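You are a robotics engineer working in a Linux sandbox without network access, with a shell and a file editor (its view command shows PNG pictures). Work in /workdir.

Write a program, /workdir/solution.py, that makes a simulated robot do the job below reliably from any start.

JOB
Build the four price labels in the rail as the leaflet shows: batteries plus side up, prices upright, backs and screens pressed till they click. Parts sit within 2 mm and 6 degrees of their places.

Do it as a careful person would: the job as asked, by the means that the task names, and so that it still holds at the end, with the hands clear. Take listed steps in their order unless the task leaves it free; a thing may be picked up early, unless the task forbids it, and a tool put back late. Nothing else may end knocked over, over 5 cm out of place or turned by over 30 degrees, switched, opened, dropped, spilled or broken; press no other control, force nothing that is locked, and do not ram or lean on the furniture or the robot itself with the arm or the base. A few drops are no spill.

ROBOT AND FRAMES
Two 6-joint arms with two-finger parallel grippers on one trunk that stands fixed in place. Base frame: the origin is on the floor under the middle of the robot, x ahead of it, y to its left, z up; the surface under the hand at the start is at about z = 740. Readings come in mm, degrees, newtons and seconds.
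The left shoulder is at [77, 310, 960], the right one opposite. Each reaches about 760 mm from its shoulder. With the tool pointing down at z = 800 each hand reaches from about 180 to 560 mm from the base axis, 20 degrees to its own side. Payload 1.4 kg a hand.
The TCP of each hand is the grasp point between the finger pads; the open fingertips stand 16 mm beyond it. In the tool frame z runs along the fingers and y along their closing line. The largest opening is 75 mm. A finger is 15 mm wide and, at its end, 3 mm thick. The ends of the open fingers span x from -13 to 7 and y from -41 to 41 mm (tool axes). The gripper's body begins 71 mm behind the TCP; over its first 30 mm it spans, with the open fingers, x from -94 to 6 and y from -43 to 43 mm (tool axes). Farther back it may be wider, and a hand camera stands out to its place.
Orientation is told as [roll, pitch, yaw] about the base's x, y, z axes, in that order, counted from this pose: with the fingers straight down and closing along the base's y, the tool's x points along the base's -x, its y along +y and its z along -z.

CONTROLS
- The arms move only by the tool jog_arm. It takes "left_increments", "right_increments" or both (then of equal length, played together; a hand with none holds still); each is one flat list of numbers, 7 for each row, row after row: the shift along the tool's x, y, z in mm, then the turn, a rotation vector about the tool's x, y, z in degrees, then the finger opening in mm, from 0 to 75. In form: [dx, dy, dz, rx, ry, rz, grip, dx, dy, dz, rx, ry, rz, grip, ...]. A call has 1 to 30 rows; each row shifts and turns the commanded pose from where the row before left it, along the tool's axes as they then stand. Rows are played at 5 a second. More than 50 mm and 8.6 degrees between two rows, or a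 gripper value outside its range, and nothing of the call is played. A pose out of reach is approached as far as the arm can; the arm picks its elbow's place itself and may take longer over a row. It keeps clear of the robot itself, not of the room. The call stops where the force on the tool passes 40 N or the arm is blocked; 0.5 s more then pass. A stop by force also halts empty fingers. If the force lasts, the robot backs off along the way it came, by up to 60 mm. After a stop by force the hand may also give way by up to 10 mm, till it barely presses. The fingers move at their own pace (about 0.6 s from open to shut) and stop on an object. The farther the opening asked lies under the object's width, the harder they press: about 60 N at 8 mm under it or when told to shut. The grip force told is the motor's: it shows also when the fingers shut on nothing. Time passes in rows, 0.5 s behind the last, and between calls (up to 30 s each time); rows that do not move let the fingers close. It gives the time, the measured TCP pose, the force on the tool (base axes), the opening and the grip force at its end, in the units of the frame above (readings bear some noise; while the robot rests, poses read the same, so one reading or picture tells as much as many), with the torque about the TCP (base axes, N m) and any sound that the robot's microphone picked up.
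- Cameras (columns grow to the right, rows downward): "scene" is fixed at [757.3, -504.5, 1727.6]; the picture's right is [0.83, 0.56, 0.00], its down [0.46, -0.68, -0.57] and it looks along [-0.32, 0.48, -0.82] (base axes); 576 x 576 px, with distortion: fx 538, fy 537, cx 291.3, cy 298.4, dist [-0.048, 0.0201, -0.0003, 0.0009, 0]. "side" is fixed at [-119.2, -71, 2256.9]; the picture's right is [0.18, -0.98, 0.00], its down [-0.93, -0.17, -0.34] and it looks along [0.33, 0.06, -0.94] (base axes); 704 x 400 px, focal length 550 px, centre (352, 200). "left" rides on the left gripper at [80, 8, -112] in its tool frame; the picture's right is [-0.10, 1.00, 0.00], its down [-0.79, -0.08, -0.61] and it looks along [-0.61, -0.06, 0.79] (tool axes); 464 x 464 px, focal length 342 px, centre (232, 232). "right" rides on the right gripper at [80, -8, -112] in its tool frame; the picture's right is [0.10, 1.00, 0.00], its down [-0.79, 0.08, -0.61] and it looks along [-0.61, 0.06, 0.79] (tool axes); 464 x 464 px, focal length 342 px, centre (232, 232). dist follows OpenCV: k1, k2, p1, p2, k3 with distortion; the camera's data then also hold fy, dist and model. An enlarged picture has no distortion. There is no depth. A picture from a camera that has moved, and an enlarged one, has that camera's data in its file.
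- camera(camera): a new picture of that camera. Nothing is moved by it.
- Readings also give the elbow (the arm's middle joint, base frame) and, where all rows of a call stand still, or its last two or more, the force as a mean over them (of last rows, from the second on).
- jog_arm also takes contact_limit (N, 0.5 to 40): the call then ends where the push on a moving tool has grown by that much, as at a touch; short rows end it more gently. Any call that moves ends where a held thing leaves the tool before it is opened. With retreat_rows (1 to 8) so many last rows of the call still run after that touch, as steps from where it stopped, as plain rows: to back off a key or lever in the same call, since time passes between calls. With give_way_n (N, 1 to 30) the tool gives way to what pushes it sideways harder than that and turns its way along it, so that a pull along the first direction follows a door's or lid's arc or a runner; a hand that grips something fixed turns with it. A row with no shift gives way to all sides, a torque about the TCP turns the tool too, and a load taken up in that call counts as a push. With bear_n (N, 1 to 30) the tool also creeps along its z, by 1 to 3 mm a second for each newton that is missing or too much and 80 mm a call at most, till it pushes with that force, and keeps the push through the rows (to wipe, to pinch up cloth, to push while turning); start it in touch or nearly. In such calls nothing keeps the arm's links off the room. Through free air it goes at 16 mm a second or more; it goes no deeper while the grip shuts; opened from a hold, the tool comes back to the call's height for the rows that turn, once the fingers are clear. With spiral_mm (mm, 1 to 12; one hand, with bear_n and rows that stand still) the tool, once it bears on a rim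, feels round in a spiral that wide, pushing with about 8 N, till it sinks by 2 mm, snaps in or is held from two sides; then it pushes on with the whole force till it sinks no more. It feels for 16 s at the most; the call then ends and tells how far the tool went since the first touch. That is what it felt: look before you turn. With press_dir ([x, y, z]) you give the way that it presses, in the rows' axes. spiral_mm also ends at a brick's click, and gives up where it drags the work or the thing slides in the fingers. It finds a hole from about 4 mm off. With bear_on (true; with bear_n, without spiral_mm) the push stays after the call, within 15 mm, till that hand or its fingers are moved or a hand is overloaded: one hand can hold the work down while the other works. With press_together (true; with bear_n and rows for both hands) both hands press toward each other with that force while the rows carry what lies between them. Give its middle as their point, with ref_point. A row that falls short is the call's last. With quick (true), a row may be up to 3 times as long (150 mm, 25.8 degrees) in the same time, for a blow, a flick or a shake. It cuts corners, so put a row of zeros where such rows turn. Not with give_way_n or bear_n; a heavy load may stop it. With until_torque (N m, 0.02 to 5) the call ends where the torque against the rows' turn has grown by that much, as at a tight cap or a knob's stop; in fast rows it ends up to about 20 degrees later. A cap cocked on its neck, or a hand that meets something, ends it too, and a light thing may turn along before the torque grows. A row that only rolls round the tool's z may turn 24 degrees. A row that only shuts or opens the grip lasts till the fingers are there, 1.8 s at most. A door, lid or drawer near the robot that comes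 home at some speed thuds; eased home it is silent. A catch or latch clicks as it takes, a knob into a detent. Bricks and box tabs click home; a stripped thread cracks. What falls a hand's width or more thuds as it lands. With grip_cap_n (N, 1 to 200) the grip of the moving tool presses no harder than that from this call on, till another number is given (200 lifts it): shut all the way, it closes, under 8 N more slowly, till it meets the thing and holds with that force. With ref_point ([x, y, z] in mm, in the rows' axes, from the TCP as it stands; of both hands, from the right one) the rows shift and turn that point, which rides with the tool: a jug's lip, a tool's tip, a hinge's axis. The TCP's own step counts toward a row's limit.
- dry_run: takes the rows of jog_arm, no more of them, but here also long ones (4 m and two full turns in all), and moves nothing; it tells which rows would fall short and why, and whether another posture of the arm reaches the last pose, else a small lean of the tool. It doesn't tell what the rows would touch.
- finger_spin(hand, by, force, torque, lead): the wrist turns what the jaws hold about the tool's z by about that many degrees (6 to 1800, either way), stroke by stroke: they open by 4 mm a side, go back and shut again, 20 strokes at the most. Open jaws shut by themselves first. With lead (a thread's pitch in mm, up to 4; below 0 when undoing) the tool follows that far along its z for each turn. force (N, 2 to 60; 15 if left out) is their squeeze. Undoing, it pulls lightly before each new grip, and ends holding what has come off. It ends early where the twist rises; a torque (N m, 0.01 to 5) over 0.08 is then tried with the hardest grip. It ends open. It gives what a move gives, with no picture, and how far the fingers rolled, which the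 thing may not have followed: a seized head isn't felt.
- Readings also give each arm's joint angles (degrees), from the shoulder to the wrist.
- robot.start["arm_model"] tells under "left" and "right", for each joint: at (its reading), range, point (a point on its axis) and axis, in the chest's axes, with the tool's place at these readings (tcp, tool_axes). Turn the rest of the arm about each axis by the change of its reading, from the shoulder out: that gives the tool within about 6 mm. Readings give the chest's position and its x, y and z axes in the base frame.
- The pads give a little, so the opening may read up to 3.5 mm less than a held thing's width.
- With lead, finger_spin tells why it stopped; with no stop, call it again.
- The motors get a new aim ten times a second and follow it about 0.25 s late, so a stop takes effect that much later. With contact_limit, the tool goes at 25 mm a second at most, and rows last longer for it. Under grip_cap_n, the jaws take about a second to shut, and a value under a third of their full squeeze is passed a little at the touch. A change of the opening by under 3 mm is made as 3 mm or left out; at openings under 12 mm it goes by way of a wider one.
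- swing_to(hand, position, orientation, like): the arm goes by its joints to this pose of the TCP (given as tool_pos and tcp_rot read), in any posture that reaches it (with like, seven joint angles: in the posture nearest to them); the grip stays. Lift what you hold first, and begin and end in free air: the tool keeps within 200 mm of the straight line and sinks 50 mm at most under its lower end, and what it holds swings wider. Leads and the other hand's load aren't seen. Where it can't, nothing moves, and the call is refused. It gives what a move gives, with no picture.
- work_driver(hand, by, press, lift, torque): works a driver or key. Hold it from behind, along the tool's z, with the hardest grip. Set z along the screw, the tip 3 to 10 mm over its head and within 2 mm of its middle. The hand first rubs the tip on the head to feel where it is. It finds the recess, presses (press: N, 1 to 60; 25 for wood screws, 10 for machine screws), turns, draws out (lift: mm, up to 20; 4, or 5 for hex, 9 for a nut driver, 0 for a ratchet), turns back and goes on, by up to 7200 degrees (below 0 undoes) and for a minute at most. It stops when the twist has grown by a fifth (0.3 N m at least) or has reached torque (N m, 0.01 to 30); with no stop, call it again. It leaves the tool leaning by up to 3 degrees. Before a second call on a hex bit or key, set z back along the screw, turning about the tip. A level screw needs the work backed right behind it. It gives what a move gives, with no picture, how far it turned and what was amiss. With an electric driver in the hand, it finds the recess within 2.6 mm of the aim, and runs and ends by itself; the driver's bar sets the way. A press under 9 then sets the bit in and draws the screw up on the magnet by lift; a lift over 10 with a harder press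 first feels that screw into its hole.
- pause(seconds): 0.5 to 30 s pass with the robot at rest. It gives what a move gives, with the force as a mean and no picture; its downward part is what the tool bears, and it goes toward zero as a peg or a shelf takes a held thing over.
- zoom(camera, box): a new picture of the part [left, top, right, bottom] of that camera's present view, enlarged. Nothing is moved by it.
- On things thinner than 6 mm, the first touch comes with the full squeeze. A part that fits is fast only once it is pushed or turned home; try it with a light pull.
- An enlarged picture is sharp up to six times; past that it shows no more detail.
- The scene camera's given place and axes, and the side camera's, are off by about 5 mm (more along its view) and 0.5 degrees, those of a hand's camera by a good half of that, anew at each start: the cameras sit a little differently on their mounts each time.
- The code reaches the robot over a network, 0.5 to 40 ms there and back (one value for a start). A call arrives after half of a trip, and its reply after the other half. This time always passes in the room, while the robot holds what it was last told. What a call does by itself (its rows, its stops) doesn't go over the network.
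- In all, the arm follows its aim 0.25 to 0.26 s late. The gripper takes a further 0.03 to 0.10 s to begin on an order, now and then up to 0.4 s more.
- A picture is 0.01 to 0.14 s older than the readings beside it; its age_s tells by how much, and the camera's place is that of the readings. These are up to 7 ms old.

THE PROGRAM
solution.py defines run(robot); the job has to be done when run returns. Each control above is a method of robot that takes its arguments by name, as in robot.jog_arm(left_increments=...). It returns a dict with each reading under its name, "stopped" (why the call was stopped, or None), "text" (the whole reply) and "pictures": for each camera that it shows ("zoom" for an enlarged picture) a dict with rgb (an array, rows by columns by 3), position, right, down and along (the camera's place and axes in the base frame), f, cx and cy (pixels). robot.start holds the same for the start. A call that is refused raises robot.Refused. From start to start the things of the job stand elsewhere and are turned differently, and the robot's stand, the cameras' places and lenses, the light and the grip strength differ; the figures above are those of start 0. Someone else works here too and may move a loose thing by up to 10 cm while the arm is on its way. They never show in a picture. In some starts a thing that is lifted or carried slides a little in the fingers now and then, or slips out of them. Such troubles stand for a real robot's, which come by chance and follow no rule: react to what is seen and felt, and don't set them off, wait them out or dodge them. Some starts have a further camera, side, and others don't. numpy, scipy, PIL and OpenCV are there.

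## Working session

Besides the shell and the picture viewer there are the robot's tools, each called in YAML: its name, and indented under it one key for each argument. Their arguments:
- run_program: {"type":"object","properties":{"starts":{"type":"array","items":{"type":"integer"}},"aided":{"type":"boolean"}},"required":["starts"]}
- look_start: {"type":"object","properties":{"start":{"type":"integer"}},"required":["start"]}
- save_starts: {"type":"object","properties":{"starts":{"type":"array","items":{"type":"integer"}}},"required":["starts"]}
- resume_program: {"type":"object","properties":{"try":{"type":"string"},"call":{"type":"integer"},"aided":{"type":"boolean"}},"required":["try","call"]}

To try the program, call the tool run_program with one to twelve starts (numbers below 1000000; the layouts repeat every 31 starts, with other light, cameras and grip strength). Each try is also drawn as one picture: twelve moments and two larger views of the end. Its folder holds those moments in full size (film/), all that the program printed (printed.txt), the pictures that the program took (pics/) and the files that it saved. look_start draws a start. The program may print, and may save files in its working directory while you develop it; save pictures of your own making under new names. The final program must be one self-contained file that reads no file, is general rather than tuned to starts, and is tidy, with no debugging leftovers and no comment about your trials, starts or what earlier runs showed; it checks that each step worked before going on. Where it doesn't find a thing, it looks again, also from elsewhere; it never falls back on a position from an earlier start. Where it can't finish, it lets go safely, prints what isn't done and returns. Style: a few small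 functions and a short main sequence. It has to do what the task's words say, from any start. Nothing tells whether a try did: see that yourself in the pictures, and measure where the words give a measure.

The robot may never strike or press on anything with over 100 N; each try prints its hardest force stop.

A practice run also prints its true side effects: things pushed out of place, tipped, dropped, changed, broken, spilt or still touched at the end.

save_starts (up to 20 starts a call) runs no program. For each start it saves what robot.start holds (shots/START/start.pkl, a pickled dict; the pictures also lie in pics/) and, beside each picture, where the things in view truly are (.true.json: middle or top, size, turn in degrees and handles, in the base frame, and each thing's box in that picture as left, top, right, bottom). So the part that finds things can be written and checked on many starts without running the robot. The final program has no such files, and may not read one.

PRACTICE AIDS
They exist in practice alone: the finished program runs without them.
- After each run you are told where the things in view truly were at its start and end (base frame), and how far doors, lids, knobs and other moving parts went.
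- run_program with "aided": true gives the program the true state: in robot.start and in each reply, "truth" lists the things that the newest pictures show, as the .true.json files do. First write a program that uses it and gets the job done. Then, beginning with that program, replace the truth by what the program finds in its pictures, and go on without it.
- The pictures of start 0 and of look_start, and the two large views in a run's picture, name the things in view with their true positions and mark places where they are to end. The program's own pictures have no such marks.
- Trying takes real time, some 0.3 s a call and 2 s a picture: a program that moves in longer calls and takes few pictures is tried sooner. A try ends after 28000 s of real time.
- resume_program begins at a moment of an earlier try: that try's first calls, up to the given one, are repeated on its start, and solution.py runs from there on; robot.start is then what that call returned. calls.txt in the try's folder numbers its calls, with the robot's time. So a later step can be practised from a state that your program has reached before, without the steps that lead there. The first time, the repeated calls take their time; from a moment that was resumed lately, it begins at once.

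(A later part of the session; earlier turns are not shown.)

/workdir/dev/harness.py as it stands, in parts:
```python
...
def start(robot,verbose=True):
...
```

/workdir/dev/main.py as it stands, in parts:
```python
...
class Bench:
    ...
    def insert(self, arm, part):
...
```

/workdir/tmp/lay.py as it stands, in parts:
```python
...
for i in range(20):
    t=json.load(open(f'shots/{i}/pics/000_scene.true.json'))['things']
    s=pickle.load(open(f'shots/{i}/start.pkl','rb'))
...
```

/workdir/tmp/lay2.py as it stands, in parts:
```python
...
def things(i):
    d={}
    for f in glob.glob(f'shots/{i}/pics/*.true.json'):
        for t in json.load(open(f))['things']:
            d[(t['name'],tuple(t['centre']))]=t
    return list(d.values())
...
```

```bash
cd /workdir; cat src/c_vision.py src/d_arm.py
```

```text
# ---------------------------------------------------------------- fitting models to pictures

def sample(image, pixels):
    pixels = pixels.astype(np.float32)
    return cv2.remap(image, pixels[..., 0], pixels[..., 1], cv2.INTER_LINEAR, borderMode=cv2.BORDER_REPLICATE)


class View:
    """A picture with its camera's pose and what stands in its way, as (shape, pose, margin)."""

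    def __init__(self, picture, camera, blockers):
        self.rgb, self.focal, self.camera, self.blockers = picture["rgb"], picture["f"], camera, blockers
        self.centre = np.array([picture["cx"], picture["cy"]]) - 0.5
        self.soft = cv2.GaussianBlur(np.sqrt(self.rgb.astype(np.float32) / 255), (0, 0), 0.8)

    def pixels(self, points):
        seen = apply(inv(self.camera), points)
        return seen[..., :2] / np.maximum(seen[..., 2:], 1) * self.focal + self.centre

    def scale(self, point):
        return self.focal / np.linalg.norm(point - self.camera[:3, 3])

    def shows(self, points, but=None):
        pixels = self.pixels(points)
        shown = ((pixels > 2) & (pixels < np.array(self.rgb.shape[1::-1]) - 3)).all(-1)
        for shape, place, margin in self.blockers:
            if shape is not but:
                local = inv(place)
                shown[shown] = ~shape.hides(apply(local, points[shown]), apply(local, self.camera[:3, 3]), margin)
        return shown

    def edges(self, shape, place):
        """The visible edge points of a shape and their directions, in its own frame."""
        eye = apply(inv(place), self.camera[:3, 3])
        points, shown = shape.outline(eye)
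        shown[shown] = self.shows(apply(place, points[shown]), shape)
        shown[shown] = ~shape.hides(points[shown], eye, -0.15, shape.solid[shown, 0])
        return points[shown], shape.tangents[shown]

    def project(self, place, points, tangents):
        pixels = self.pixels(apply(place, points))
        return pixels, unit(self.pixels(apply(place, points + 0.1 * tangents)) - pixels + 1e-9)

    def nearest_edges(self, pixels, along, reach):
        """Across each pixel: the direction searched, the way to the nearest edge and that edge's weight."""
        across = along @ [[0, 1], [-1, 0]]
        steps = np.arange(-int(2 * reach) - 3, int(2 * reach) + 4)
        profile = sum(sample(self.soft, (pixels + k * along)[:, None] + steps[:, None] * across[:, None])
                      for k in (-3, -1.5, 0, 1.5, 3)) / 5
        slope = np.linalg.norm(profile[:, 2:] - profile[:, :-2], axis=2)
        a, b, c, steps = slope[:, :-2], slope[:, 1:-1], slope[:, 2:], steps[2:-2]
        merit = (b >= a) * (b > c) * b / (b + 0.04) * np.exp(-0.5 * (steps / reach) ** 2)
        best = np.arange(len(pixels)), merit.argmax(1)
        a, b, c, found = a[best], b[best], c[best], merit[best] > 0
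        offset = steps[best[1]] + found * 0.5 * (a - c) / np.minimum(a - 2 * b + c, -1e-6)
        return across, offset, found * b ** 2 / (b ** 2 + 0.03 ** 2)


def refine(view, shape, guess, doubt, reaches=(3, 2, 1.4, 1, 0.7, 0.5, 0.5)):
    """Pull a shape's edges onto the picture's; gives its pose and the share of the edges that match."""
    prior, change, place, pivot = np.diag(1 / np.square(doubt)), np.zeros(6), guess, None
    for number, reach in enumerate(reaches):
        if number % 2 == 0:
            points, tangents = view.edges(shape, place)
        if len(points) < 12:
            return guess, 0
        pivot = shift(*points.mean(0)) if pivot is None else pivot
        reach = max(1.3, reach * view.scale((guess @ pivot)[:3, 3]))
        pixels, along = view.project(place, points, tangents)
        across, offset, weight = view.nearest_edges(pixels, along, reach)
        nudged = [apply(guess @ pivot @ twist(change + e) @ inv(pivot), points) for e in np.eye(6) * 1e-3]
        slopes = ((view.pixels(np.array(nudged)) - pixels) * across).sum(2) / 1e-3
        step = np.zeros(6)
        for _ in range(4):
            trust = weight / (1 + ((offset - step @ slopes) / (0.6 * reach)) ** 2) ** 2 / (1.5 * reach) ** 2
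            step = np.linalg.solve(slopes * trust @ slopes.T + prior, slopes @ (trust * offset) - prior @ change)
        change += step
        place = guess @ pivot @ twist(change) @ inv(pivot)
    return place, np.mean(weight * np.exp(-0.5 * ((offset - step @ slopes) / (0.6 * reach)) ** 2))


def search(view, shape, guess, reach, turns, step, keep=5):
    """The likeliest poses of a shape when it is slid in its own plane and turned by each of the turns."""
    points, tangents = view.edges(shape, guess)
    if len(points) < 12:
        return []
    chosen = np.unique(np.linspace(0, len(points) - 1, 250).astype(int))
    points, tangents, pivot = points[chosen], tangents[chosen], shift(*points.mean(0))
    gx, gy = cv2.Sobel(view.soft, -1, 1, 0) / 4, cv2.Sobel(view.soft, -1, 0, 1) / 4
    grain = np.stack([(gy * gy - gx * gx).sum(2), -2 * (gx * gy).sum(2)], -1)
    grain /= (gx * gx + gy * gy).sum(2, keepdims=True) + 0.04 ** 2
    grain = cv2.GaussianBlur(grain, (0, 0), max(0.7, 0.6 * step * view.scale((guess @ pivot)[:3, 3])))
    steps = np.arange(-reach, reach + step / 2, step)
    slides, found = grid(steps, steps, [0]), []
    for turned in turns:
        place = guess @ pivot @ turned @ inv(pivot)
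        dx, dy = view.project(place, points, tangents)[1].T
        pixels = view.pixels(apply(place, points) + (slides @ place[:3, :3].T)[:, None])
        score = (sample(grain, pixels) * np.c_[dx * dx - dy * dy, 2 * dx * dy]).sum((1, 2)).reshape(len(steps), -1)
        peaks = np.flatnonzero(score == cv2.dilate(score, np.ones((3, 3))))
        found += [(score.flat[k], place @ shift(*slides[k])) for k in peaks]
    return [place for _, place in sorted(found, key=lambda item: -item[0])[:keep]]


def yaws(most, step=2.5):
    return [turn("z", a) for a in np.arange(-most, most + step / 2, step)]


LOOSE = (8, 8, 8, 4, 4, 4)  # doubts about a pose: mm along and degrees about its axes
LEVEL = (8, 8, 8, 0.03, 0.03, 4)


def fit(view, shape, guess, reach=0, turns=(np.eye(4),), doubt=LOOSE, step=1.2):
    starts = search(view, shape, guess, reach, turns, step) if reach else [guess]
    return max((refine(view, shape, start, doubt) for start in starts), key=lambda r: r[1], default=(guess, 0))


# ---------------------------------------------------------------- the arms

DOWN = turn("y", 180)  # the tool pointing down
SHOULDERS = {"left": (60, 300, 960), "right": (60, -300, 960)}
# The joints: base, shoulder, elbow, wrist pitch, wrist roll and spin, each with its place and axis.
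LINKS = [((0, 0, 0), "z"), ((20, 0, 0), "y"), ((0, 0, 264), "y"), ((-60, 0, 245), "y"), ((0, 0, 74), "x"), ((0, 0, 0), "z")]
FLANGE = shift(44, 0, 166.3)
LIMITS = np.array([(-120, -80, 30, -82, -82, -110), (120, 110, 165, 82, 82, 110)])
STIFFNESS = np.array([80, 80, 80, 10, 10, 10]) * 1000  # N mm per radian
FRICTION = np.array([0.3, 1.3, 0.7, 0.9, 0.65, 0.8])  # degrees by which a turning joint trails its aim
RISE = 20  # how far over a pose an approach to it begins
SIDESTEP = np.array([0.6, 0, 0.7, -0.7, 1.3, -1.3])  # keeps every joint turning during an approach


def frames(hand, joints):
    chain = [shift(*SHOULDERS[hand])]
    for (place, axis), angle in zip(LINKS, joints):
        chain.append(chain[-1] @ shift(*place) @ turn(axis, angle))
    return chain[1:] + [chain[-1] @ FLANGE]


def forward(hand, joints):
    return frames(hand, joints)[-1]


def inverse(hand, tool):
    wrist = (tool @ inv(FLANGE))[:3, 3] - SHOULDERS[hand]
    base = heading(wrist)
    pitch, roll, spin = Rotation.from_matrix((turn("z", -base) @ tool)[:3, :3]).as_euler("YXZ", degrees=True)
    out, up = np.hypot(*wrist[:2]) - 20 - 74 * np.sin(np.radians(pitch)), wrist[2] - 74 * np.cos(np.radians(pitch))
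    upper, fore = 264, np.hypot(60, 245)
    bend = np.arccos(np.clip((out ** 2 + up ** 2 - upper ** 2 - fore ** 2) / (2 * upper * fore), -1, 1))
    shoulder = heading((up, out)) - heading((upper + fore * np.cos(bend), fore * np.sin(bend)))
    elbow = np.degrees(bend) + heading((245, 60))
    return np.array([base, shoulder, elbow, pitch % 360 - shoulder - elbow, roll, spin])


def jacobian(hand, joints, point):
    """The motion of a point on the tool (mm and radians) for a radian of each joint."""
    axes = [(T[:3, "xyz".index(axis)], T[:3, 3]) for T, (_, axis) in zip(frames(hand, joints), LINKS)]
    return np.array([np.r_[np.cross(axis, point - origin), axis] for axis, origin in axes]).T


def leeway(hand, tool):
    """By how many degrees the joints stay within their limits at this pose."""
    joints = inverse(hand, tool)
    return min((joints - LIMITS[0]).min(), (LIMITS[1] - joints).min())


def camera_pose(picture):
    axes = Rotation.from_matrix(np.c_[picture["right"], picture["down"], picture["along"]])
    return pose(axes.as_matrix(), picture["position"])


class Arm:
    """One arm, driven in joint angles so that the joints' friction and give can be made up for."""

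    def __init__(self, robot, hand):
        self.robot, self.hand, self.gap, self.held = robot, hand, 75, None
        self.zero = np.zeros(6)  # what the joints' readings lack
        self.trail = np.zeros(6)  # how far the aim leads the joints
        self.sag = np.zeros(6)  # the part of that lead which is not friction
        self.note(robot.start)
        self.aim, self.goal, self.adrift, self.snapped = self.read, self.joints, True, False
        self.mount = inv(self.read) @ camera_pose(robot.start["pictures"][hand])

    @property
    def joints(self):
        return inverse(self.hand, self.read) + self.zero

    @property
    def pose(self):
        return forward(self.hand, self.joints)

    def note(self, reply):
        self.reply, self.opening = reply, reply[self.hand + "_finger_gap"]
        axes = Rotation.from_euler("xyz", reply[self.hand + "_tcp_rot"], degrees=True).as_matrix()
        self.read = pose(axes, reply[self.hand + "_tool_pos"]) @ DOWN

    def swing(self, tool):
        """Let the robot find its own way to a pose, after which the aim is known."""
        joints = inverse(self.hand, tool) - self.zero
        aim, sign = forward(self.hand, joints), np.sign(SHOULDERS[self.hand][1])
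        like = [-sign * joints[0], joints[1], 0, joints[2], joints[3], 90 - sign * joints[4], -sign * joints[5]]
        angles = Rotation.from_matrix((aim @ DOWN)[:3, :3]).as_euler("xyz", degrees=True)
        self.note(self.robot.swing_to(hand=self.hand, position=aim[:3, 3].tolist(), orientation=angles.tolist(),
                                      like=[float(a) for a in like]))
        self.aim, self.goal, self.adrift = aim, joints + self.zero, False

    def jog(self, rows, **options):
        self.note(self.robot.jog_arm(**{self.hand + "_increments": rows}, **options))
        self.snapped |= "heard: snap" in self.reply["text"]
        if self.reply["stopped"] or options:
            self.aim, self.goal, self.adrift = self.read, self.joints, True

    def play(self, aims):
        """Send the joints' aims as rows."""
        rows = []
        for joints in aims:
            target = forward(self.hand, joints - self.zero)
            way = untwist(inv(self.aim) @ target)
            count = int(max(np.linalg.norm(way[:3]) / 48, np.linalg.norm(way[3:]) / 8.3)) + 1
            for left in range(count, 0, -1):
                step = untwist(inv(self.aim) @ target) / left
                self.aim = self.aim @ twist(step)
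                rows += [*step.tolist(), float(self.gap)]
        for first in range(0, len(rows), 210):
            self.jog(rows[first:first + 210])
            if self.reply["stopped"]:
                raise Mishap(f"the {self.hand} arm {self.reply['stopped']}")

    def lead(self, path):
        """The aims that make the joints follow a path against their friction."""
        aims = []
        for joints in path:
            way, self.goal = joints - self.goal, joints
            friction = FRICTION + [0, (joints[1] - 42) / 45, 0, 0, 0, 0]  # the shoulder's grows with its load
            self.trail = np.where(np.abs(way) > 0.05, np.sign(way) * friction + self.sag, self.trail)
            aims.append(joints + self.trail)
        return aims

    def line(self, start, end, step):
        """Joint angles along the TCP's straight way between two poses, eased in and out."""
        first, last = inverse(self.hand, start), inverse(self.hand, end)
        way = untwist(inv(start) @ end)
        count = int(max(np.linalg.norm(way[:3]) / step, np.abs(last - first).max() / 7)) + 2
        shares = np.cumsum([1] + [2] * (count - 2) + [1]) / (2 * count - 2)
        return [inverse(self.hand, pose(forward(self.hand, first + share * (last - first))[:3, :3],
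                                        start[:3, 3] + share * (end - start)[:3, 3])) for share in shares]

    def move(self, tool, step=20):
        self.play(self.lead(self.line(forward(self.hand, self.goal), tool, step)))

    def approach(self, tool):
        """Come down onto a pose, always the same way, so that what is missed once is made up for next time."""
        end = inverse(self.hand, tool)
        start = inverse(self.hand, shift(z=RISE) @ tool)
        start += SIDESTEP * (-1 if start[2] < end[2] else 1) ** np.array([0, 0, 1, 1, 0, 0])
        self.goal = self.joints
        way_up = self.line(self.pose, forward(self.hand, start), 20)
        self.play(self.lead(way_up + list(np.linspace(start, end, 6))))
        miss = 0.7 * (end - self.joints).clip(-1.5, 1.5)
        self.sag, self.trail = (self.sag + miss).clip(-1.5, 1.5), self.trail + miss

    def give(self, force):
        """By how much the joints' aim has to lead them for a downward push of so many newtons."""
        return np.degrees(-force * jacobian(self.hand, self.joints, self.pose[:3, 3])[2] / STIFFNESS)

    def push(self, stages):
        """Go on through stages of (pose, downward force in N)."""
        self.play([inverse(self.hand, tool) + self.trail + self.give(force) for tool, force in stages])
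        self.goal = inverse(self.hand, stages[-1][0])

    def press(self, tool, most):
        """Press ever harder at this pose until a snap is heard, then ease off."""
        for force in range(10, most + 1, 6):
            if not self.snapped:
                self.push([(tool, force - 3), (tool, force), (tool, force)])
        self.push([(tool, 8), (tool, 0)])

    def feel(self, force):
        """Press straight down, feeling round in a spiral for as long as the held part stands on a rim."""
        self.jog([0, 0, 0, 0, 0, 0, self.gap], bear_n=force, spiral_mm=4, press_dir=(-self.pose[2, :3]).tolist())
        if not self.reply["stopped"]:
            self.aim = forward(self.hand, self.joints - self.zero + self.give(10))

    def grip(self, gap):
        self.gap = gap
        self.play([inverse(self.hand, self.aim) + self.zero] * 3)

    def level(self, place, height):
        """Correct the joints' zero so that a thing seen at this pose lies level at this height."""
        before, slopes = self.pose, jacobian(self.hand, self.joints, place[:3, 3])[2:5]
        miss = [height - place[2, 3], place[1, 2], -place[0, 2]]
        change = np.degrees(slopes.T @ np.linalg.solve(slopes @ slopes.T + np.diag([400, 0.02, 0.02]), miss))
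        self.zero, self.goal = self.zero + change, self.goal + change
        return self.pose @ inv(before)

    def look(self, things=(), window=None):
        """A view through the hand's camera, or through a window of its picture."""
        reply = self.robot.zoom(camera=self.hand, box=window) if window else self.robot.camera(camera=self.hand)
        picture, = reply["pictures"].values()
        blockers = [(thing.shape, thing.pose, 0.5) for thing in things if thing.pose is not None]
        return View(picture, self.pose @ self.mount, blockers + [(hand_shape(self.opening), self.pose, 1.5)])

    def calibrate(self):
        """Find where the camera truly sits from the fingertips in its picture."""
        view = self.look(window=[110, 100, 354, 344])
        tips = Shape(fingers(self.opening, FINGER[:2]), 0.5)
        view.blockers = [(Shape(fingers(self.opening, [(-1.5, -20, 6), (-3, -20, 6)]), 50), self.pose, 1)]
        place, match = max((fit(view, tips, self.pose @ shift(z=z), 12, doubt=(8, 8, 8, 0.4, 0.2, 0.4), step=0.8)
                            for z in (-6, 0, 6)), key=lambda result: result[1])
        if match > 0.33:
            self.mount = inv(place) @ view.camera
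        return match
```

```bash
cd /workdir; cat src/f_job.py; cat dev/harness.py; cat solution.py
```

```text
# ---------------------------------------------------------------- the job

SEAT = {"back": 16, "battery": 31, "screen": 31}  # height of a part's underside in the finished label
RIM = {"back": 6, "battery": 5, "screen": 6}  # height of the guides round its seat
TIPS = {"back": 9.5, "battery": 0, "screen": 5.5}  # height of the fingertips over its underside in a grasp
TOP = {"back": 15, "battery": 5, "screen": 12}
WIDTH = {"back": 44, "battery": 24.5, "screen": 44}
ALIKE = {"back": (0, 180), "battery": range(0, 360, 15), "screen": (0,)}  # turns that leave a part the same
TILTS = (0, 10, 20, 30, 40, -10, -20)
WINDOW = [82, 20, 382, 320]  # the part of a hand's picture round the fingertips
HOVER = 30
CAMERA_AND_WRIST = np.r_[grid((55, 105), (-35, 0, 35), (-135, -90)), grid((-80, -10), (-36, 36), (-130, -180, -240))]


def grasp(kind, side, tilt):
    """The tool's pose in the frame of a part that it holds across its width."""
    tool = turn("z", side) @ turn("y", -tilt) @ DOWN @ shift(-2, 0, -12)
    return shift(z=TIPS[kind] - apply(tool, grid((-5, 7), [0], [16]))[:, 2].min()) @ tool


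def hull(gap):
    return np.r_[hand_shape(gap).points, CAMERA_AND_WRIST]


class Bench:
    """The table with all that is known to be on it, and the steps of the work."""

    def __init__(self, robot):
        self.arms = [Arm(robot, hand) for hand in SHOULDERS]
        self.rail, self.board = Thing("rail", rail_shape()), Thing("battery board", board_shape())
        self.leaflet = Thing("leaflet", leaflet_shape())
        self.parts = ([Thing("back", back_shape(length), colour) for colour, (length, _) in LABELS.items()]
                      + [Thing("battery", battery_shape(), colour) for colour in LABELS]
                      + [Thing("screen", screen_shape(length), colour) for colour, (length, _) in LABELS.items()])
        self.things = [self.rail, self.board, self.leaflet] + self.parts
        self.done = []

    def seat(self, part):
        return self.rail.pose @ shift(LABELS[part.colour][1], 0, SEAT[part.kind])

    def accept(self, part):
        """From now on the part counts as a piece of the rail."""
        self.rail.shape = self.rail.shape.joined(part.shape, inv(self.rail.pose) @ self.seat(part))
        self.done.append(part)
        part.pose = None

    def room(self, points, but=None):
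        """How far these points stay from the things on the table."""
        return np.min([thing.shape.distance(apply(inv(thing.pose), points))
                       for thing in self.things if thing.pose is not None and thing is not but], 0)

    # ---- moving about

    def home(self, arm):
        return shift(290, SHOULDERS[arm.hand][1], TABLE + 200) @ DOWN

    def travel(self, arm, goal, part=None):
        """Take the hand to a pose over the top of things, with the other arm out of its way."""
        for other in self.arms:
            if other is not arm and np.linalg.norm((other.pose - self.home(other))[:3, 3]) > 30:
                self.route(other, self.home(other))
        self.route(arm, goal, part)

    def route(self, arm, goal, part=None):
        points = hull(arm.opening) if part is None else np.r_[hull(arm.opening), apply(arm.held, part.shape.corners)]
        here = forward(arm.hand, arm.goal)
        start, end = (shift(z=max(0, TABLE + 58 - apply(T, points)[:, 2].min())) @ T for T in (here, goal))
        middle = shift(330, (start[1, 3] + end[1, 3]) / 2, TABLE + 130) @ DOWN
        for stops in ([start, end], [start, middle, end]):
            across = [joints for a, b in zip(stops, stops[1:]) for joints in arm.line(a, b, 35)]
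            poses = [forward(arm.hand, joints) for joints in across]
            least = min(15, *(self.room(apply(T, points), part).min() - 3 for T in (start, end)))
            if all(leeway(arm.hand, T) > -8 and self.room(apply(T, points), part).min() > least for T in poses):
                break
        up = arm.line(here, start, 20) if start[2, 3] > here[2, 3] + 2 else []
        down = arm.line(end, goal, 20) if end[2, 3] > goal[2, 3] + 2 else []
        arm.play(arm.lead(up + across + down + [inverse(arm.hand, goal)] * 2))

    def hover(self, arm, tool, part=None):
        self.travel(arm, shift(z=RISE) @ tool, part)
        self.settle(arm, tool, 3.5)

    def settle(self, arm, tool, within):
        for _ in range(3):
            arm.approach(tool)
            if np.linalg.norm((arm.pose - tool)[:3, 3]) < within:
                return

    # ---- looking closely

    def sight(self, arm, view, thing, reach):
        """Measure a thing on the table near its known place, and level the arm's readings by it."""
        doubt = LOOSE if thing.kind in ("back", "screen") else LEVEL
        place, match = fit(view, thing.shape, thing.pose, reach, yaws(5 if reach > 8 else 0), doubt)
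        if match < 0.4:
            raise Mishap(f"the {thing} is not where it was expected")
        correction = arm.level(place, TABLE)
        for part in self.parts:
            if part.base is thing:
                part.pose = correction @ place @ inv(thing.pose) @ part.pose
        view.camera, thing.pose = correction @ view.camera, correction @ place
        return correction

    def sight_on_base(self, arm, view, part, reach):
        self.sight(arm, view, part.base, reach)
        part.pose, match = fit(view, part.shape, part.pose, 6, doubt=(4, 4, 0.3, 0.1, 0.1, 0.01))
        if match < 0.4:
            raise Mishap(f"the {part} is not where it was expected")

    def sight_held(self, arm, view, part):
        """Measure how the part sits in the fingers, searching farther only if it seems to have slid."""
        guess = arm.pose @ arm.held
        doubt = (2, 0.5, 0.5, 0.1, 0.5, 0.01) if part.kind == "battery" else (4, 1, 3, 0.6, 4, 0.6)
        place, match = fit(view, part.shape, guess, 4, doubt=doubt, step=0.8)
        if match < 0.65:
            pitches = [turn("y", a) for a in range(-12, 13, 4)]
            others = [fit(view, part.shape, guess @ shift(z=z), 10, pitches, doubt, 0.8) for z in (-3, 0, 3)]
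            place, match = max([(place, match + 0.1)] + others, key=lambda result: result[1])
        if match < 0.45:
            raise Mishap(f"the {part} is not seen in the fingers")
        part.pose, arm.held = place, inv(arm.pose) @ place

    # ---- planning

    def grasps(self, part, place, turns=(0,), among=None):
        """The grasps that work on a part at this pose, as {(arm, side, tilt): (cost, turn of the part)}."""
        points, found = hull(WIDTH[part.kind] + 18), {}
        for key, turned in product(among or product(self.arms, (0, 180), TILTS), turns):
            arm, side, tilt = key
            tool = place @ turn("z", turned) @ grasp(part.kind, side, tilt)
            spare = min(leeway(arm.hand, tool), leeway(arm.hand, shift(z=HOVER + RISE) @ tool))
            if spare > 0:
                hand = apply(tool, points)
                room = (self.room(hand, part) + np.clip(place[2, 3] + 16 - hand[:, 2], 0, 8)).min()
                cost = (tilt / 15) ** 2 + max(0, 2 - spare / 6) + max(0, 8 - room) / 2
                if room > 2 and cost < found.get(key, (np.inf,))[0]:
                    found[key] = cost, turned
        return found

    def free_spots(self, part):
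        """Poses on the table with room all round for the part, those in easy reach first."""
        places = grid(range(250, 500, 20), range(-360, 361, 20), [TABLE + 3])
        spare = self.room(places, part) - np.abs(part.shape.corners[:, 0]).max() - 22
        cost = np.hypot(places[:, 0] - 330, 0.7 * places[:, 1]) - 3 * spare.clip(0, 20)
        chosen = []
        for k in np.argsort(cost):
            if spare[k] > 0 and all(np.linalg.norm(places[k] - other) > 45 for other in chosen):
                chosen.append(places[k])
        return [shift(x, y, TABLE) for x, y, _ in chosen[:14]]

    def plan(self, part):
        """How to take the part next: (arm, the tool's pose in the part's frame, where to put it down or None)."""
        alike = ALIKE[part.kind]
        picks, puts = self.grasps(part, part.pose, alike), self.grasps(part, self.seat(part))
        ways = [(picks[key][0] + 2 * puts[key][0], key, None) for key in picks if key in puts]
        if picks and min((way[0] for way in ways), default=np.inf) > 12:
            firsts, seconds = (sorted(keys, key=keys.get)[:5] for keys in (picks, puts))
            for spot, yaw in product(self.free_spots(part), range(0, 360, 30)):
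                spot = spot @ turn("z", yaw)
                downs = self.grasps(part, spot, among=firsts)
                ups = downs and self.grasps(part, spot, alike[::3] if len(alike) > 2 else alike, seconds)
                rest = min((ups[key][0] + 2 * puts[key][0] for key in ups), default=50)
                ways += [(12 + picks[key][0] + downs[key][0] + rest, key, spot) for key in downs]
        if not ways:
            raise Mishap(f"there is no way to take the {part}")
        cost, (arm, side, tilt), spot = min(ways, key=lambda way: way[0])
        part.pose = part.pose @ turn("z", picks[arm, side, tilt][1])
        return arm, grasp(part.kind, side, tilt), spot

    # ---- handling

    def pick(self, arm, part, grip):
        arm.gap = WIDTH[part.kind] + 18
        self.hover(arm, shift(z=HOVER) @ part.pose @ grip)
        view = arm.look(self.things, WINDOW)
        if part.base:
            self.sight_on_base(arm, view, part, 20)
        else:
            self.sight(arm, view, part, 20)
        self.settle(arm, part.pose @ grip, 1.3 if part.kind == 'battery' else 2.5)
        arm.grip(0)
        if abs(arm.opening - WIDTH[part.kind] + 1) > 3.5:
            raise Mishap(f"the fingers missed the {part}")
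        held, part.base = inv(arm.pose) @ part.pose, None
        arm.held = shift(y=-held[1, 3]) @ pose(inv(grip)[:3, :3], held[:3, 3])

    def align(self, arm, part):
        """Hold the part just over its seat, going by sight."""
        self.hover(arm, shift(z=RIM[part.kind] + 15) @ self.seat(part) @ inv(arm.held), part)
        for attempt in range(5):
            view = arm.look([thing for thing in self.things if thing is not part], WINDOW)
            self.sight_held(arm, view, part)
            view.blockers.append((part.shape, part.pose, 1))
            part.pose = self.sight(arm, view, self.rail, 4 if attempt else 25) @ part.pose
            goal = self.seat(part) @ shift(z=RIM[part.kind] + 4)
            miss = untwist(inv(goal) @ part.pose)
            if (np.abs(miss) < (1.2, 1.2, 2.5, 1.5, 1.5, 1)).all():
                return
            self.settle(arm, goal @ inv(arm.held), 1.5)
        raise Mishap(f"the {part} can't be lined up with its seat")

    def lower(self, arm, place, height):
        """Lower the held part from this height until it bears lightly on what is under it."""
        tool = place @ inv(arm.held)
        arm.push([(shift(z=z) @ tool, 0) for z in np.arange(height, -1, -2)] + [(tool, 2), (tool, 3)])
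        return tool

    def let_go(self, arm, part):
        arm.grip(WIDTH[part.kind] + 18)
        arm.held = None
        arm.move(shift(z=30) @ arm.pose)
        if arm.adrift:
            arm.swing(shift(z=10) @ arm.pose)

    def put_down(self, arm, part, spot):
        self.travel(arm, shift(z=14) @ spot @ inv(arm.held), part)
        self.lower(arm, spot @ shift(z=-2), 12)
        part.pose = spot
        self.let_go(arm, part)

    def insert(self, arm, part):
        arm.snapped = False
        tool = self.lower(arm, self.seat(part), RIM[part.kind] + 2)
        if part.kind != "battery":
            if arm.pose[2, 3] - tool[2, 3] > 3.3:
                arm.feel(20)
            else:
                arm.press(tool, 22)
        self.let_go(arm, part)

    def press_home(self, arm, part):
        """Press on the middle of a part that lies in its seat with the shut fingers."""
        tool = self.seat(part) @ shift(z=TOP[part.kind] - TIPS[part.kind]) @ grasp(part.kind, 0, 0)
        self.travel(arm, shift(z=HOVER) @ tool)
        arm.gap = 0
        arm.approach(shift(z=10) @ tool)
        arm.push([(shift(z=z) @ tool, 0) for z in range(8, -1, -2)])
        arm.press(tool, 34)
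        arm.move(shift(z=30) @ tool)

    def inspect(self, arm, part):
        """How far the part lies from its seat."""
        part.pose = self.seat(part)
        view = arm.look(self.things, WINDOW)
        self.sight(arm, view, self.rail, 10)
        part.pose, match = fit(view, part.shape, self.seat(part), 4)
        return untwist(inv(self.seat(part)) @ part.pose), match
"""development wrapper: logging and truth"""
import sys,time,pickle,traceback
import numpy as np
import main as M
from main import *
np.set_printoptions(precision=1,suppress=True,linewidth=200)
LOG=[];ROBOT=None;TRUTH={};T0=time.time()
class Spy:
    def __init__(s,r): s.r=r;s.start=r.start;s.Refused=r.Refused;s.t=0;s.n=0;s.pics=0;s.take(r.start)
    def take(s,r):
        s.t=r.get('time',s.t)
        if r.get('truth'): s.truth=r['truth']
    def __getattr__(s,k):
        if k=='truth': return []
        f=getattr(s.r,k)
        def g(**kw):
            r=f(**kw);s.n+=1;s.take(r);s.pics+=k in('camera','zoom')
            if k not in('camera','zoom'):
                extra=[l for l in r['text'].split('\n') if l and not l.startswith(('time','left','right','chest','head pan','stopped in'))]
                if extra or r['stopped']: say('  reply',(r['stopped'] or '')[:90],extra)
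            return r
        return g
def say(*a): print(' '.join(('[%d %.0f] '%(ROBOT.n,ROBOT.t)+' '.join(map(str,a))).split()))
def wrap(obj,name,after):
    f=getattr(obj,name)
    def g(*a,**k):
        r=f(*a,**k);after(r,*a,**k);return r
    setattr(obj,name,g)
def truth_pose(t): return shift(t['centre'][0],t['centre'][1],t['foot_top_z'][0])@turn('z',t['yaw'])
def name_of(p): return {'rail':'label rail','battery':'coin battery'}.get(p.kind,f'{p.colour} label {p.kind}' if p.colour else p.kind)
def from_truth(b,truth):
    cells=[t for t in truth if 'coin' in t['name']]
    D={t['name']:t for t in truth}
    for p in b.things:
        if p.kind=='battery': continue
        if name_of(p) in D: p.pose=truth_pose(D[name_of(p)])
    cells.sort(key=lambda t:apply(inv(b.rail.pose),np.array(t['centre']))[0])
    for p,t in zip([p for p in b.parts if p.kind=='battery'],cells): p.pose=truth_pose(t);p.base=b.board
def true_miss(b,p):
    D=[t for t in ROBOT.truth if t['name']==name_of(p)];r=[t for t in ROBOT.truth if t['name']=='label rail']
    if not D or not r: return None
    seat=truth_pose(r[0])@shift(LABELS[p.colour][1],0,SEAT[p.kind])
    t=min(D,key=lambda t:np.linalg.norm(t['centre']-seat[:3,3]))
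    return apply(inv(seat),truth_pose(t)[:3,3]),t['yaw']-r[0]['yaw'],t['tilt']
def start(robot,verbose=True):
    global ROBOT
    ROBOT=Spy(robot);M.say=say
    def fitted(r,view,shape,guess,*a,**k):
        LOG.append(dict(n=ROBOT.n,view=view,cam=view.camera.copy(),blockers=list(view.blockers),shape=shape,guess=guess,args=a,kw=k,place=r[0],match=r[1]))
    wrap(M,'fit',fitted)
    if verbose:
        wrap(Arm,'approach',lambda r,a,tool,**k:say('  am',untwist(inv(tool)@a.pose),))
        wrap(Arm,'push',lambda r,a,st:say('  push',st[-1][1],'off',untwist(inv(st[-1][0])@a.pose),'F',a.reply[a.hand+'_contact_force']))
        wrap(Arm,'feel',lambda r,a,f:say('  felt',a.snapped,'F',a.reply[a.hand+'_contact_force']))
        wrap(Bench,'sight',lambda r,b,a,v,t,*x:say('  sight',t,'%.2f'%LOG[-1]['match'],untwist(inv(LOG[-1]['guess'])@LOG[-1]['place'])))
        wrap(Bench,'sight_held',lambda r,b,a,v,p:say('  held %.2f'%max(e['match'] for e in LOG if e['n']==ROBOT.n),untwist(a.held@DOWN),'over seat',untwist(inv(b.seat(p))@p.pose)))
    return ROBOT
def finish():
    for e in LOG: e['view'].soft=None
    pickle.dump(LOG,open('fits.pkl','wb'));say('pictures',ROBOT.pics,'real %.0f s'%(time.time()-T0))

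def snapshot(b,tag=''):
    rs=[(a.robot,a.reply) for a in b.arms]
    for a in b.arms: a.robot=None;a.reply={k:v for k,v in a.reply.items() if k not in('pictures','truth')}
    pickle.dump(b,open('state_%d.pkl'%ROBOT.n,'wb'))
    for a,(r,p) in zip(b.arms,rs): a.robot=r;a.reply=p
    say('snapshot',tag)
def restore(run,n):
    b=pickle.load(open('/workdir/runs/%s/state_%d.pkl'%(run,n),'rb'));ROBOT.n=n
    for a in b.arms: a.robot=ROBOT
    return b
import sys; sys.path.insert(0,'/workdir/dev')
from harness import *
import harness as H
def run(robot):
    robot=start(robot,False);b=Bench(robot);out=[];truth={}
    try:
        for a in b.arms: a.swing(b.home(a));say('calib %.2f'%a.calibrate(),untwist(a.mount))
        for a in b.arms:
            sg=1 if a.hand=='left' else -1
            for x,y,yaw,tilt in [(260,330,60,20),(330,240,30,40),(330,330,0,32),(260,330,-60,40),(260,160,-30,10),(260,80,-60,40)]:
                a.swing(shift(x,sg*y,990)@turn('z',sg*yaw)@turn('y',-tilt)@DOWN)
                v=a.look();v.soft=None;out.append(v)
                for t in robot.truth: truth[t['name'],tuple(t['centre']) if 'coin' in t['name'] else 0]=t
            a.swing(b.home(a))
    except Exception: traceback.print_exc(file=sys.stdout)
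    finally: pickle.dump((out,list(truth.values())),open('survey.pkl','wb'));finish()
```

```bash
cd /workdir; cat tmp/ov.py tmp/mont.py tmp/lay2.py; ls runs | tail -12; ls runs/022_start36 runs/022_start36/pics; ls tmp
```

```text
"""overlay fits: ov.py run out cols n1 n2 ..."""
import sys,pickle;sys.path.insert(0,'/workdir/dev')
from main import *
from PIL import Image
def draw(e,scale=1.0):
    v=e['view'];v.camera=e['cam'];v.blockers=e['blockers']
    im=cv2.resize(v.rgb,None,fx=scale,fy=scale,interpolation=cv2.INTER_AREA if scale<1 else cv2.INTER_CUBIC).copy()
    return im
def dots(im,e,scale,col):
    v=e['view'];v.camera=e['cam'];v.blockers=e['blockers']
    p,t=v.edges(e['shape'],e['place'])
    for u in (v.pixels(apply(e['place'],p))+0.5)*scale: im[int(u[1]),int(u[0])]=col
if __name__=='__main__':
    L=pickle.load(open('runs/%s/fits.pkl'%sys.argv[1],'rb'));cols=int(sys.argv[2]);size=int(sys.argv[3]);ims=[]
    for n in map(int,sys.argv[4:]):
        E=[e for e in L if e['n']==n];sc=size/E[0]['view'].rgb.shape[0];im=draw(E[0],sc);best={}
        for e in E:
            k=len(e['shape'].points)
            if k not in best or e['match']>best[k]['match']: best[k]=e
        for e,c in zip(best.values(),[(255,0,255),(0,255,255),(255,255,0),(255,0,0)]*9): dots(im,e,sc,c)
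        cv2.putText(im,'%d '%n+' '.join('%.2f'%e['match'] for e in best.values()),(3,12),0,0.4,(255,255,0));ims.append(im[:size,:size])
    while len(ims)%cols: ims.append(ims[0]*0)
    Image.fromarray(np.vstack([np.hstack(ims[i:i+cols]) for i in range(0,len(ims),cols)])).save('tmp/m.png')
import sys
from PIL import Image, ImageDraw
def mont(files,out,cols,scale=1.0):
    ims=[Image.open(f).convert('RGB') for f in files]
    if scale!=1: ims=[i.resize((int(i.width*scale),int(i.height*scale)),Image.LANCZOS) for i in ims]
    w=max(i.width for i in ims);h=max(i.height for i in ims)
    rows=(len(ims)+cols-1)//cols
    W=Image.new('RGB',(w*cols,h*rows))
    for j,im in enumerate(ims):
        W.paste(im,(w*(j%cols),h*(j//cols)))
        ImageDraw.Draw(W).text((w*(j%cols)+3,h*(j//cols)+3),files[j].split('/')[-1],fill=(255,255,0))
    W.save(out)
if __name__=='__main__':
    mont(sys.argv[4:],sys.argv[1],int(sys.argv[2]),float(sys.argv[3]))
import json,pickle,glob,sys
import numpy as np
from PIL import Image, ImageDraw
def things(i):
    d={}
    for f in glob.glob(f'shots/{i}/pics/*.true.json'):
        for t in json.load(open(f))['things']:
            d[(t['name'],tuple(t['centre']))]=t
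    return list(d.values())
if __name__=='__main__':
  S=0.33
  W=Image.new('RGB',(int(1400*S)*4,int(900*S)*8),'white')
  D=ImageDraw.Draw(W)
  for i in range(32):
    s=pickle.load(open(f'shots/{i}/start.pkl','rb'))
    T=things(i)
    ox=(i%4)*int(1400*S);oy=(i//4)*int(900*S)
    P=lambda x,y:(ox+(700-y)*S,oy+(880-x)*S)
    D.rectangle([ox,oy,ox+1400*S,oy+900*S],outline='black')
    D.text((ox+3,oy+3),str(i),fill='black')
    for sy in (300,-300):
        x,y=P(60,sy);D.ellipse([x-4,y-4,x+4,y+4],fill='blue')
        D.arc([x-580*S,y-580*S,x+580*S,y+580*S],230,310,fill='lightblue')
    r=[t for t in T if t['name']=='label rail'][0]
    lf=[t for t in T if t['name']=='leaflet']
    print(i,len(T),list(s['pictures'])[3:],'rail',r['centre'],r['yaw'],'leaf',[(l['centre'],l['yaw']) for l in lf],s['pictures']['scene']['position'],s['pictures']['scene']['f'],[t['name'] for t in T if t['tilt']], {t['name'] for t in T if 'label' not in t['name'] and 'battery' not in t['name'] and 'leaflet'!=t['name']})
    for t in T:
        c=np.array(t['centre'][:2]);a=np.radians(t['yaw']);u=np.array([np.cos(a),np.sin(a)]);v=np.array([-u[1],u[0]])
        pts=[P(*(c+u*t['size'][0]/2*p+v*t['size'][1]/2*q)) for p,q in((1,1),(1,-1),(-1,-1),(-1,1))]
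        col=t['name'].split()[0]; col={'green':'green','red':'red','yellow':'orange','white':'gray'}.get(col,'black')
        D.polygon(pts,outline=col,fill=col if 'back' in t['name'] else None)
        if 'screen' in t['name'] or 'rail' in t['name']: D.line([P(*c),P(*(c+v*45))],fill=col)
  W.save('tmp/lay.png')
018_start12
018_start2
019_start11
019_start2
020_start2
021_start2
022_start36
022_start39
022_start44
022_start47
022_start49
022_start55
runs/022_start36:
calls.txt
film
film.png
fits.pkl
pics
printed.txt
solution.py
survey.pkl

runs/022_start36/pics:
000_left.json
000_left.png
000_right.json
000_right.png
000_scene.json
000_scene.png
000_side.json
000_side.png
002_zoom.json
002_zoom.png
004_zoom.json
004_zoom.png
006_left.json
006_left.png
009_left.json
009_left.png
011_left.json
011_left.png
013_left.json
013_left.png
015_left.json
015_left.png
017_left.json
017_left.png
021_right.json
021_right.png
023_right.json
023_right.png
025_right.json
025_right.png
027_right.json
027_right.png
030_right.json
030_right.png
032_right.json
032_right.png
an1.py
an2.py
an3.py
cov.py
cov2.py
fit1.py
fit2.py
fit3.py
fit4.py
fit5.py
lay.png
lay.py
lay2.py
ls9.py
m.png
m2.png
m9.py
mont.py
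ov.py
plan1.py
railba.pkl
railfits.pkl
reach.py
rect.py
rel.py
res1.py
sc0.png
sc12.png
sc18.png
sc6.png
t1.py
t2.py
```

View /workdir/start0/pics/000_scene.png

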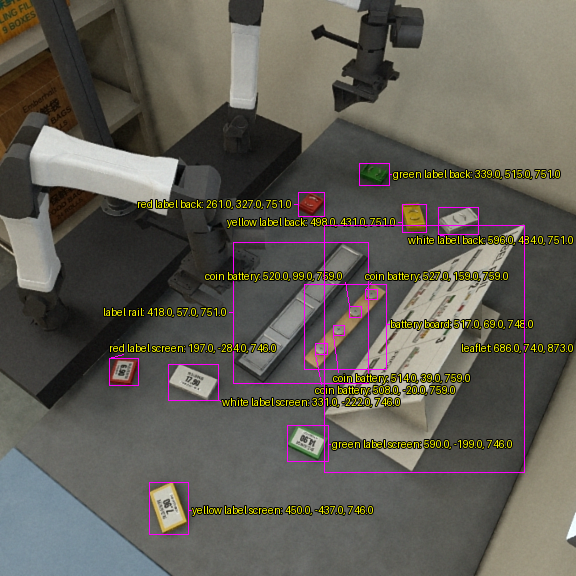

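```bash
cd /workdir; python tmp/mont.py tmp/m.png 4 0.7 $(ls runs/022_start36/pics/0{06,09,11,13,15,17}_left.png runs/022_start36/pics/0{21,23,25,27,30,32}_right.png); python tmp/mont.py tmp/m2.png 4 0.7 $(ls runs/022_start49/pics/0[0-9][1-9]_left.png runs/022_start49/pics/0[1-9][0-9]_right.png | head -12); cat runs/022_start*/printed.txt
```

```text
[2 1] calib 0.63 [ 81.5 9.8 -110.5 -28.4 -31.3 91.9]
[4 3] calib 0.47 [ 74.9 -9.8 -105.3 -30.5 -27.6 81.2]
[30 19] pictures 14 real 22 s
[2 1] calib 0.88 [ 84.4 8.4 -114.4 -28.5 -31.3 91.8]
[4 3] calib 0.58 [ 76.4 -10.5 -109.1 -30.5 -27.7 81.1]
[30 20] pictures 14 real 26 s
[2 1] calib 0.78 [ 79.4 8.5 -112.4 -28.5 -31.3 91.9]
[4 3] calib 0.87 [ 79.5 -8.6 -111.6 -30.5 -27.6 81. ]
[30 20] pictures 14 real 29 s
[2 1] calib 0.83 [ 83.1 8.6 -112.6 -28.5 -31.2 91.7]
[4 3] calib 0.50 [ 79.9 -8.9 -113.4 -30.6 -27.6 80.9]
[30 20] pictures 14 real 24 s
[2 2] calib 0.70 [ 76.7 7.7 -109.8 -28.4 -31.3 91.8]
[4 3] calib 0.72 [ 81.9 -5.5 -111.6 -30.7 -27.6 81.2]
[30 20] pictures 14 real 26 s
[2 1] calib 0.81 [ 84.3 8.4 -113. -28.5 -31.4 91.8]
[4 3] calib 0.49 [ 84.6 -8.6 -113.1 -30.5 -27.8 80.8]
[30 20] pictures 14 real 29 s
```

View /workdir/tmp/m.png

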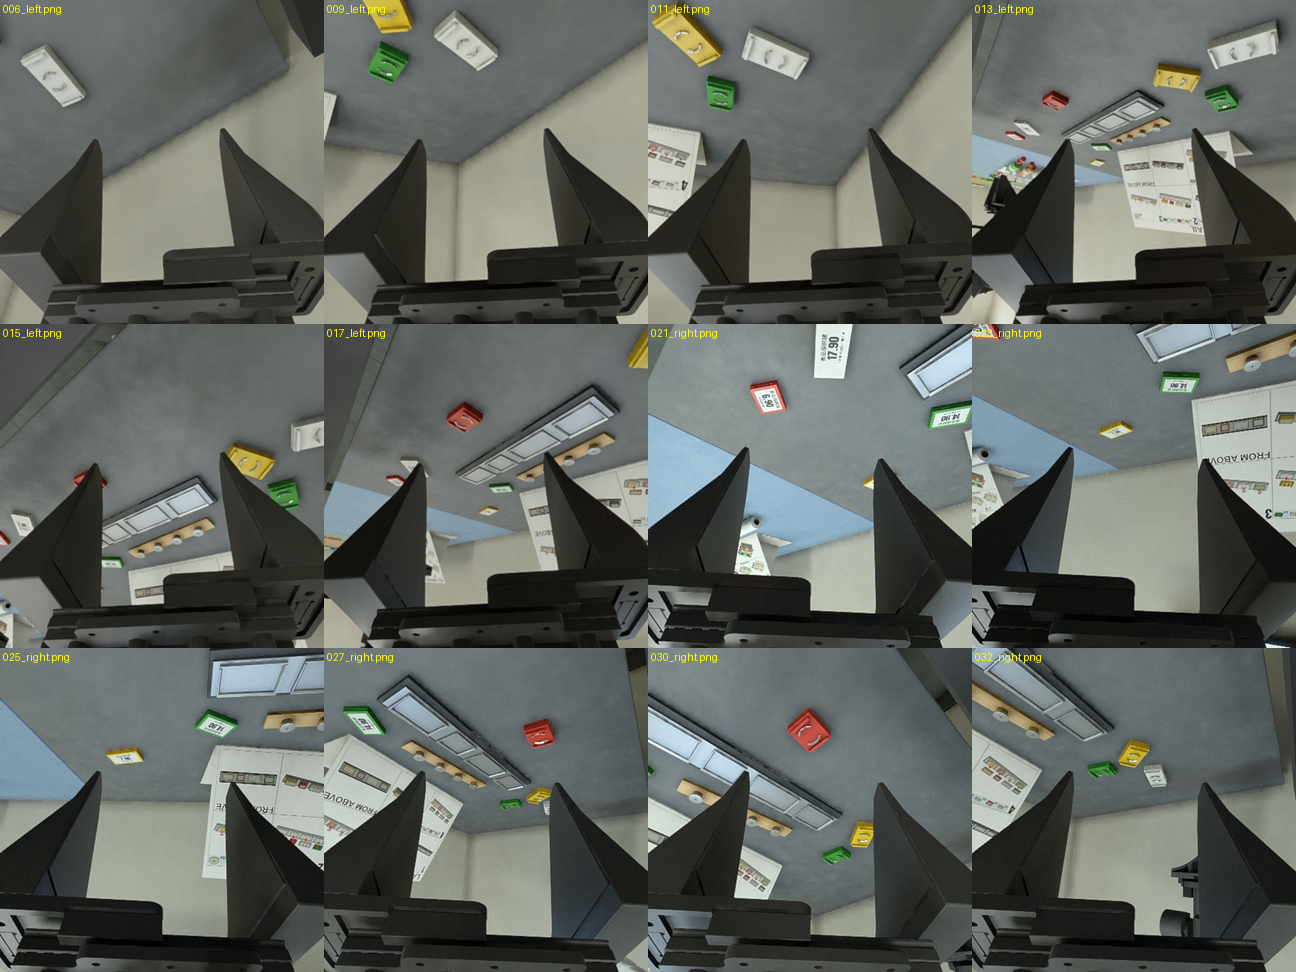

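```bash
cd /workdir; cat > tmp/vis.py <<'E'
import json,glob,pickle,sys
sys.path.insert(0,'tmp')
from lay2 import things
for i in range(34):
    s=pickle.load(open(f'shots/{i}/start.pkl','rb'))
    allT={t['name'] for t in things(i)}
    sc={t['name'] for t in json.load(open(f'shots/{i}/pics/000_scene.true.json'))['things']}
    sd={t['name'] for t in json.load(open(f'shots/{i}/pics/000_side.true.json'))['things']} if 'side' in s['pictures'] else set()
    p=s['pictures']['scene']
    print(i,len(allT),[round(x) for x in p['position']],p['rgb'].shape[:2],round(p['f']),list(s['pictures'])[3:],'miss scene',[n.replace(' label','') for n in allT-sc],'both',len(allT-sc-sd))
E
python tmp/vis.py; python tmp/mont.py tmp/m.png 4 0.55 $(for i in 1 3 5 7 8 9 10 13 14 15 16 17; do echo shots/$i/pics/000_scene.png; done)
```

```text
0 12 [757, -504, 1728] (576, 576) 538 ['side'] miss scene [] both 0
1 12 [71, -1185, 1570] (576, 576) 744 ['side'] miss scene [] both 0
2 12 [603, -586, 2002] (576, 576) 744 ['side'] miss scene [] both 0
3 11 [779, -677, 1468] (576, 576) 585 ['side'] miss scene [] both 0
4 11 [760, -516, 1685] (576, 576) 524 ['side'] miss scene [] both 0
5 11 [493, -916, 1451] (576, 576) 621 ['side'] miss scene [] both 0
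6 12 [579, -1072, 1652] (576, 576) 744 ['side'] miss scene [] both 0
7 12 [18, 7, 1483] (576, 576) 253 ['side'] miss scene [] both 0
8 12 [616, -561, 1652] (576, 576) 586 ['side'] miss scene [] both 0
9 13 [-42, -809, 1949] (576, 576) 693 ['side'] miss scene [] both 0
10 12 [633, -1225, 1564] (576, 576) 724 ['side'] miss scene [] both 0
11 12 [22, 12, 1487] (576, 576) 302 ['side'] miss scene [] both 0
12 13 [710, -662, 1504] (576, 576) 522 ['side'] miss scene [] both 0
13 12 [690, 509, 1711] (576, 576) 559 ['side'] miss scene [] both 0
14 11 [668, -956, 1769] (576, 576) 744 ['side'] miss scene [] both 0
15 12 [844, -647, 1429] (576, 576) 534 ['side'] miss scene [] both 0
16 11 [842, -323, 1665] (576, 576) 461 ['side'] miss scene [] both 0
17 11 [200, -948, 1911] (576, 576) 704 ['side'] miss scene [] both 0
18 11 [736, -684, 1492] (576, 576) 511 ['side'] miss scene [] both 0
19 11 [94, -762, 1377] (576, 576) 523 ['side'] miss scene [] both 0
20 12 [221, -1092, 1639] (576, 576) 744 ['side'] miss scene [] both 0
21 12 [802, -419, 1660] (576, 576) 635 ['side'] miss scene [] both 0
22 12 [350, -1124, 1263] (576, 576) 744 ['side'] miss scene [] both 0
23 11 [327, 269, 1856] (576, 576) 560 ['side'] miss scene [] both 0
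24 11 [789, -762, 1521] (576, 576) 551 ['side'] miss scene [] both 0
25 11 [113, -852, 1441] (576, 576) 604 ['side'] miss scene [] both 0
26 11 [552, -835, 1489] (576, 576) 560 ['side'] miss scene [] both 0
27 11 [623, -1100, 1574] (576, 576) 744 ['side'] miss scene [] both 0
28 12 [806, -358, 1589] (576, 576) 529 ['side'] miss scene [] both 0
29 11 [709, 502, 1713] (576, 576) 495 ['side'] miss scene [] both 0
30 11 [612, -1215, 1572] (576, 576) 737 ['side'] miss scene [] both 0
31 11 [792, -407, 1767] (576, 576) 547 ['side'] miss scene [] both 0
32 12 [808, -516, 1665] (576, 576) 586 ['side'] miss scene [] both 0
33 12 [819, -830, 1695] (576, 576) 744 ['side'] miss scene [] both 0
```

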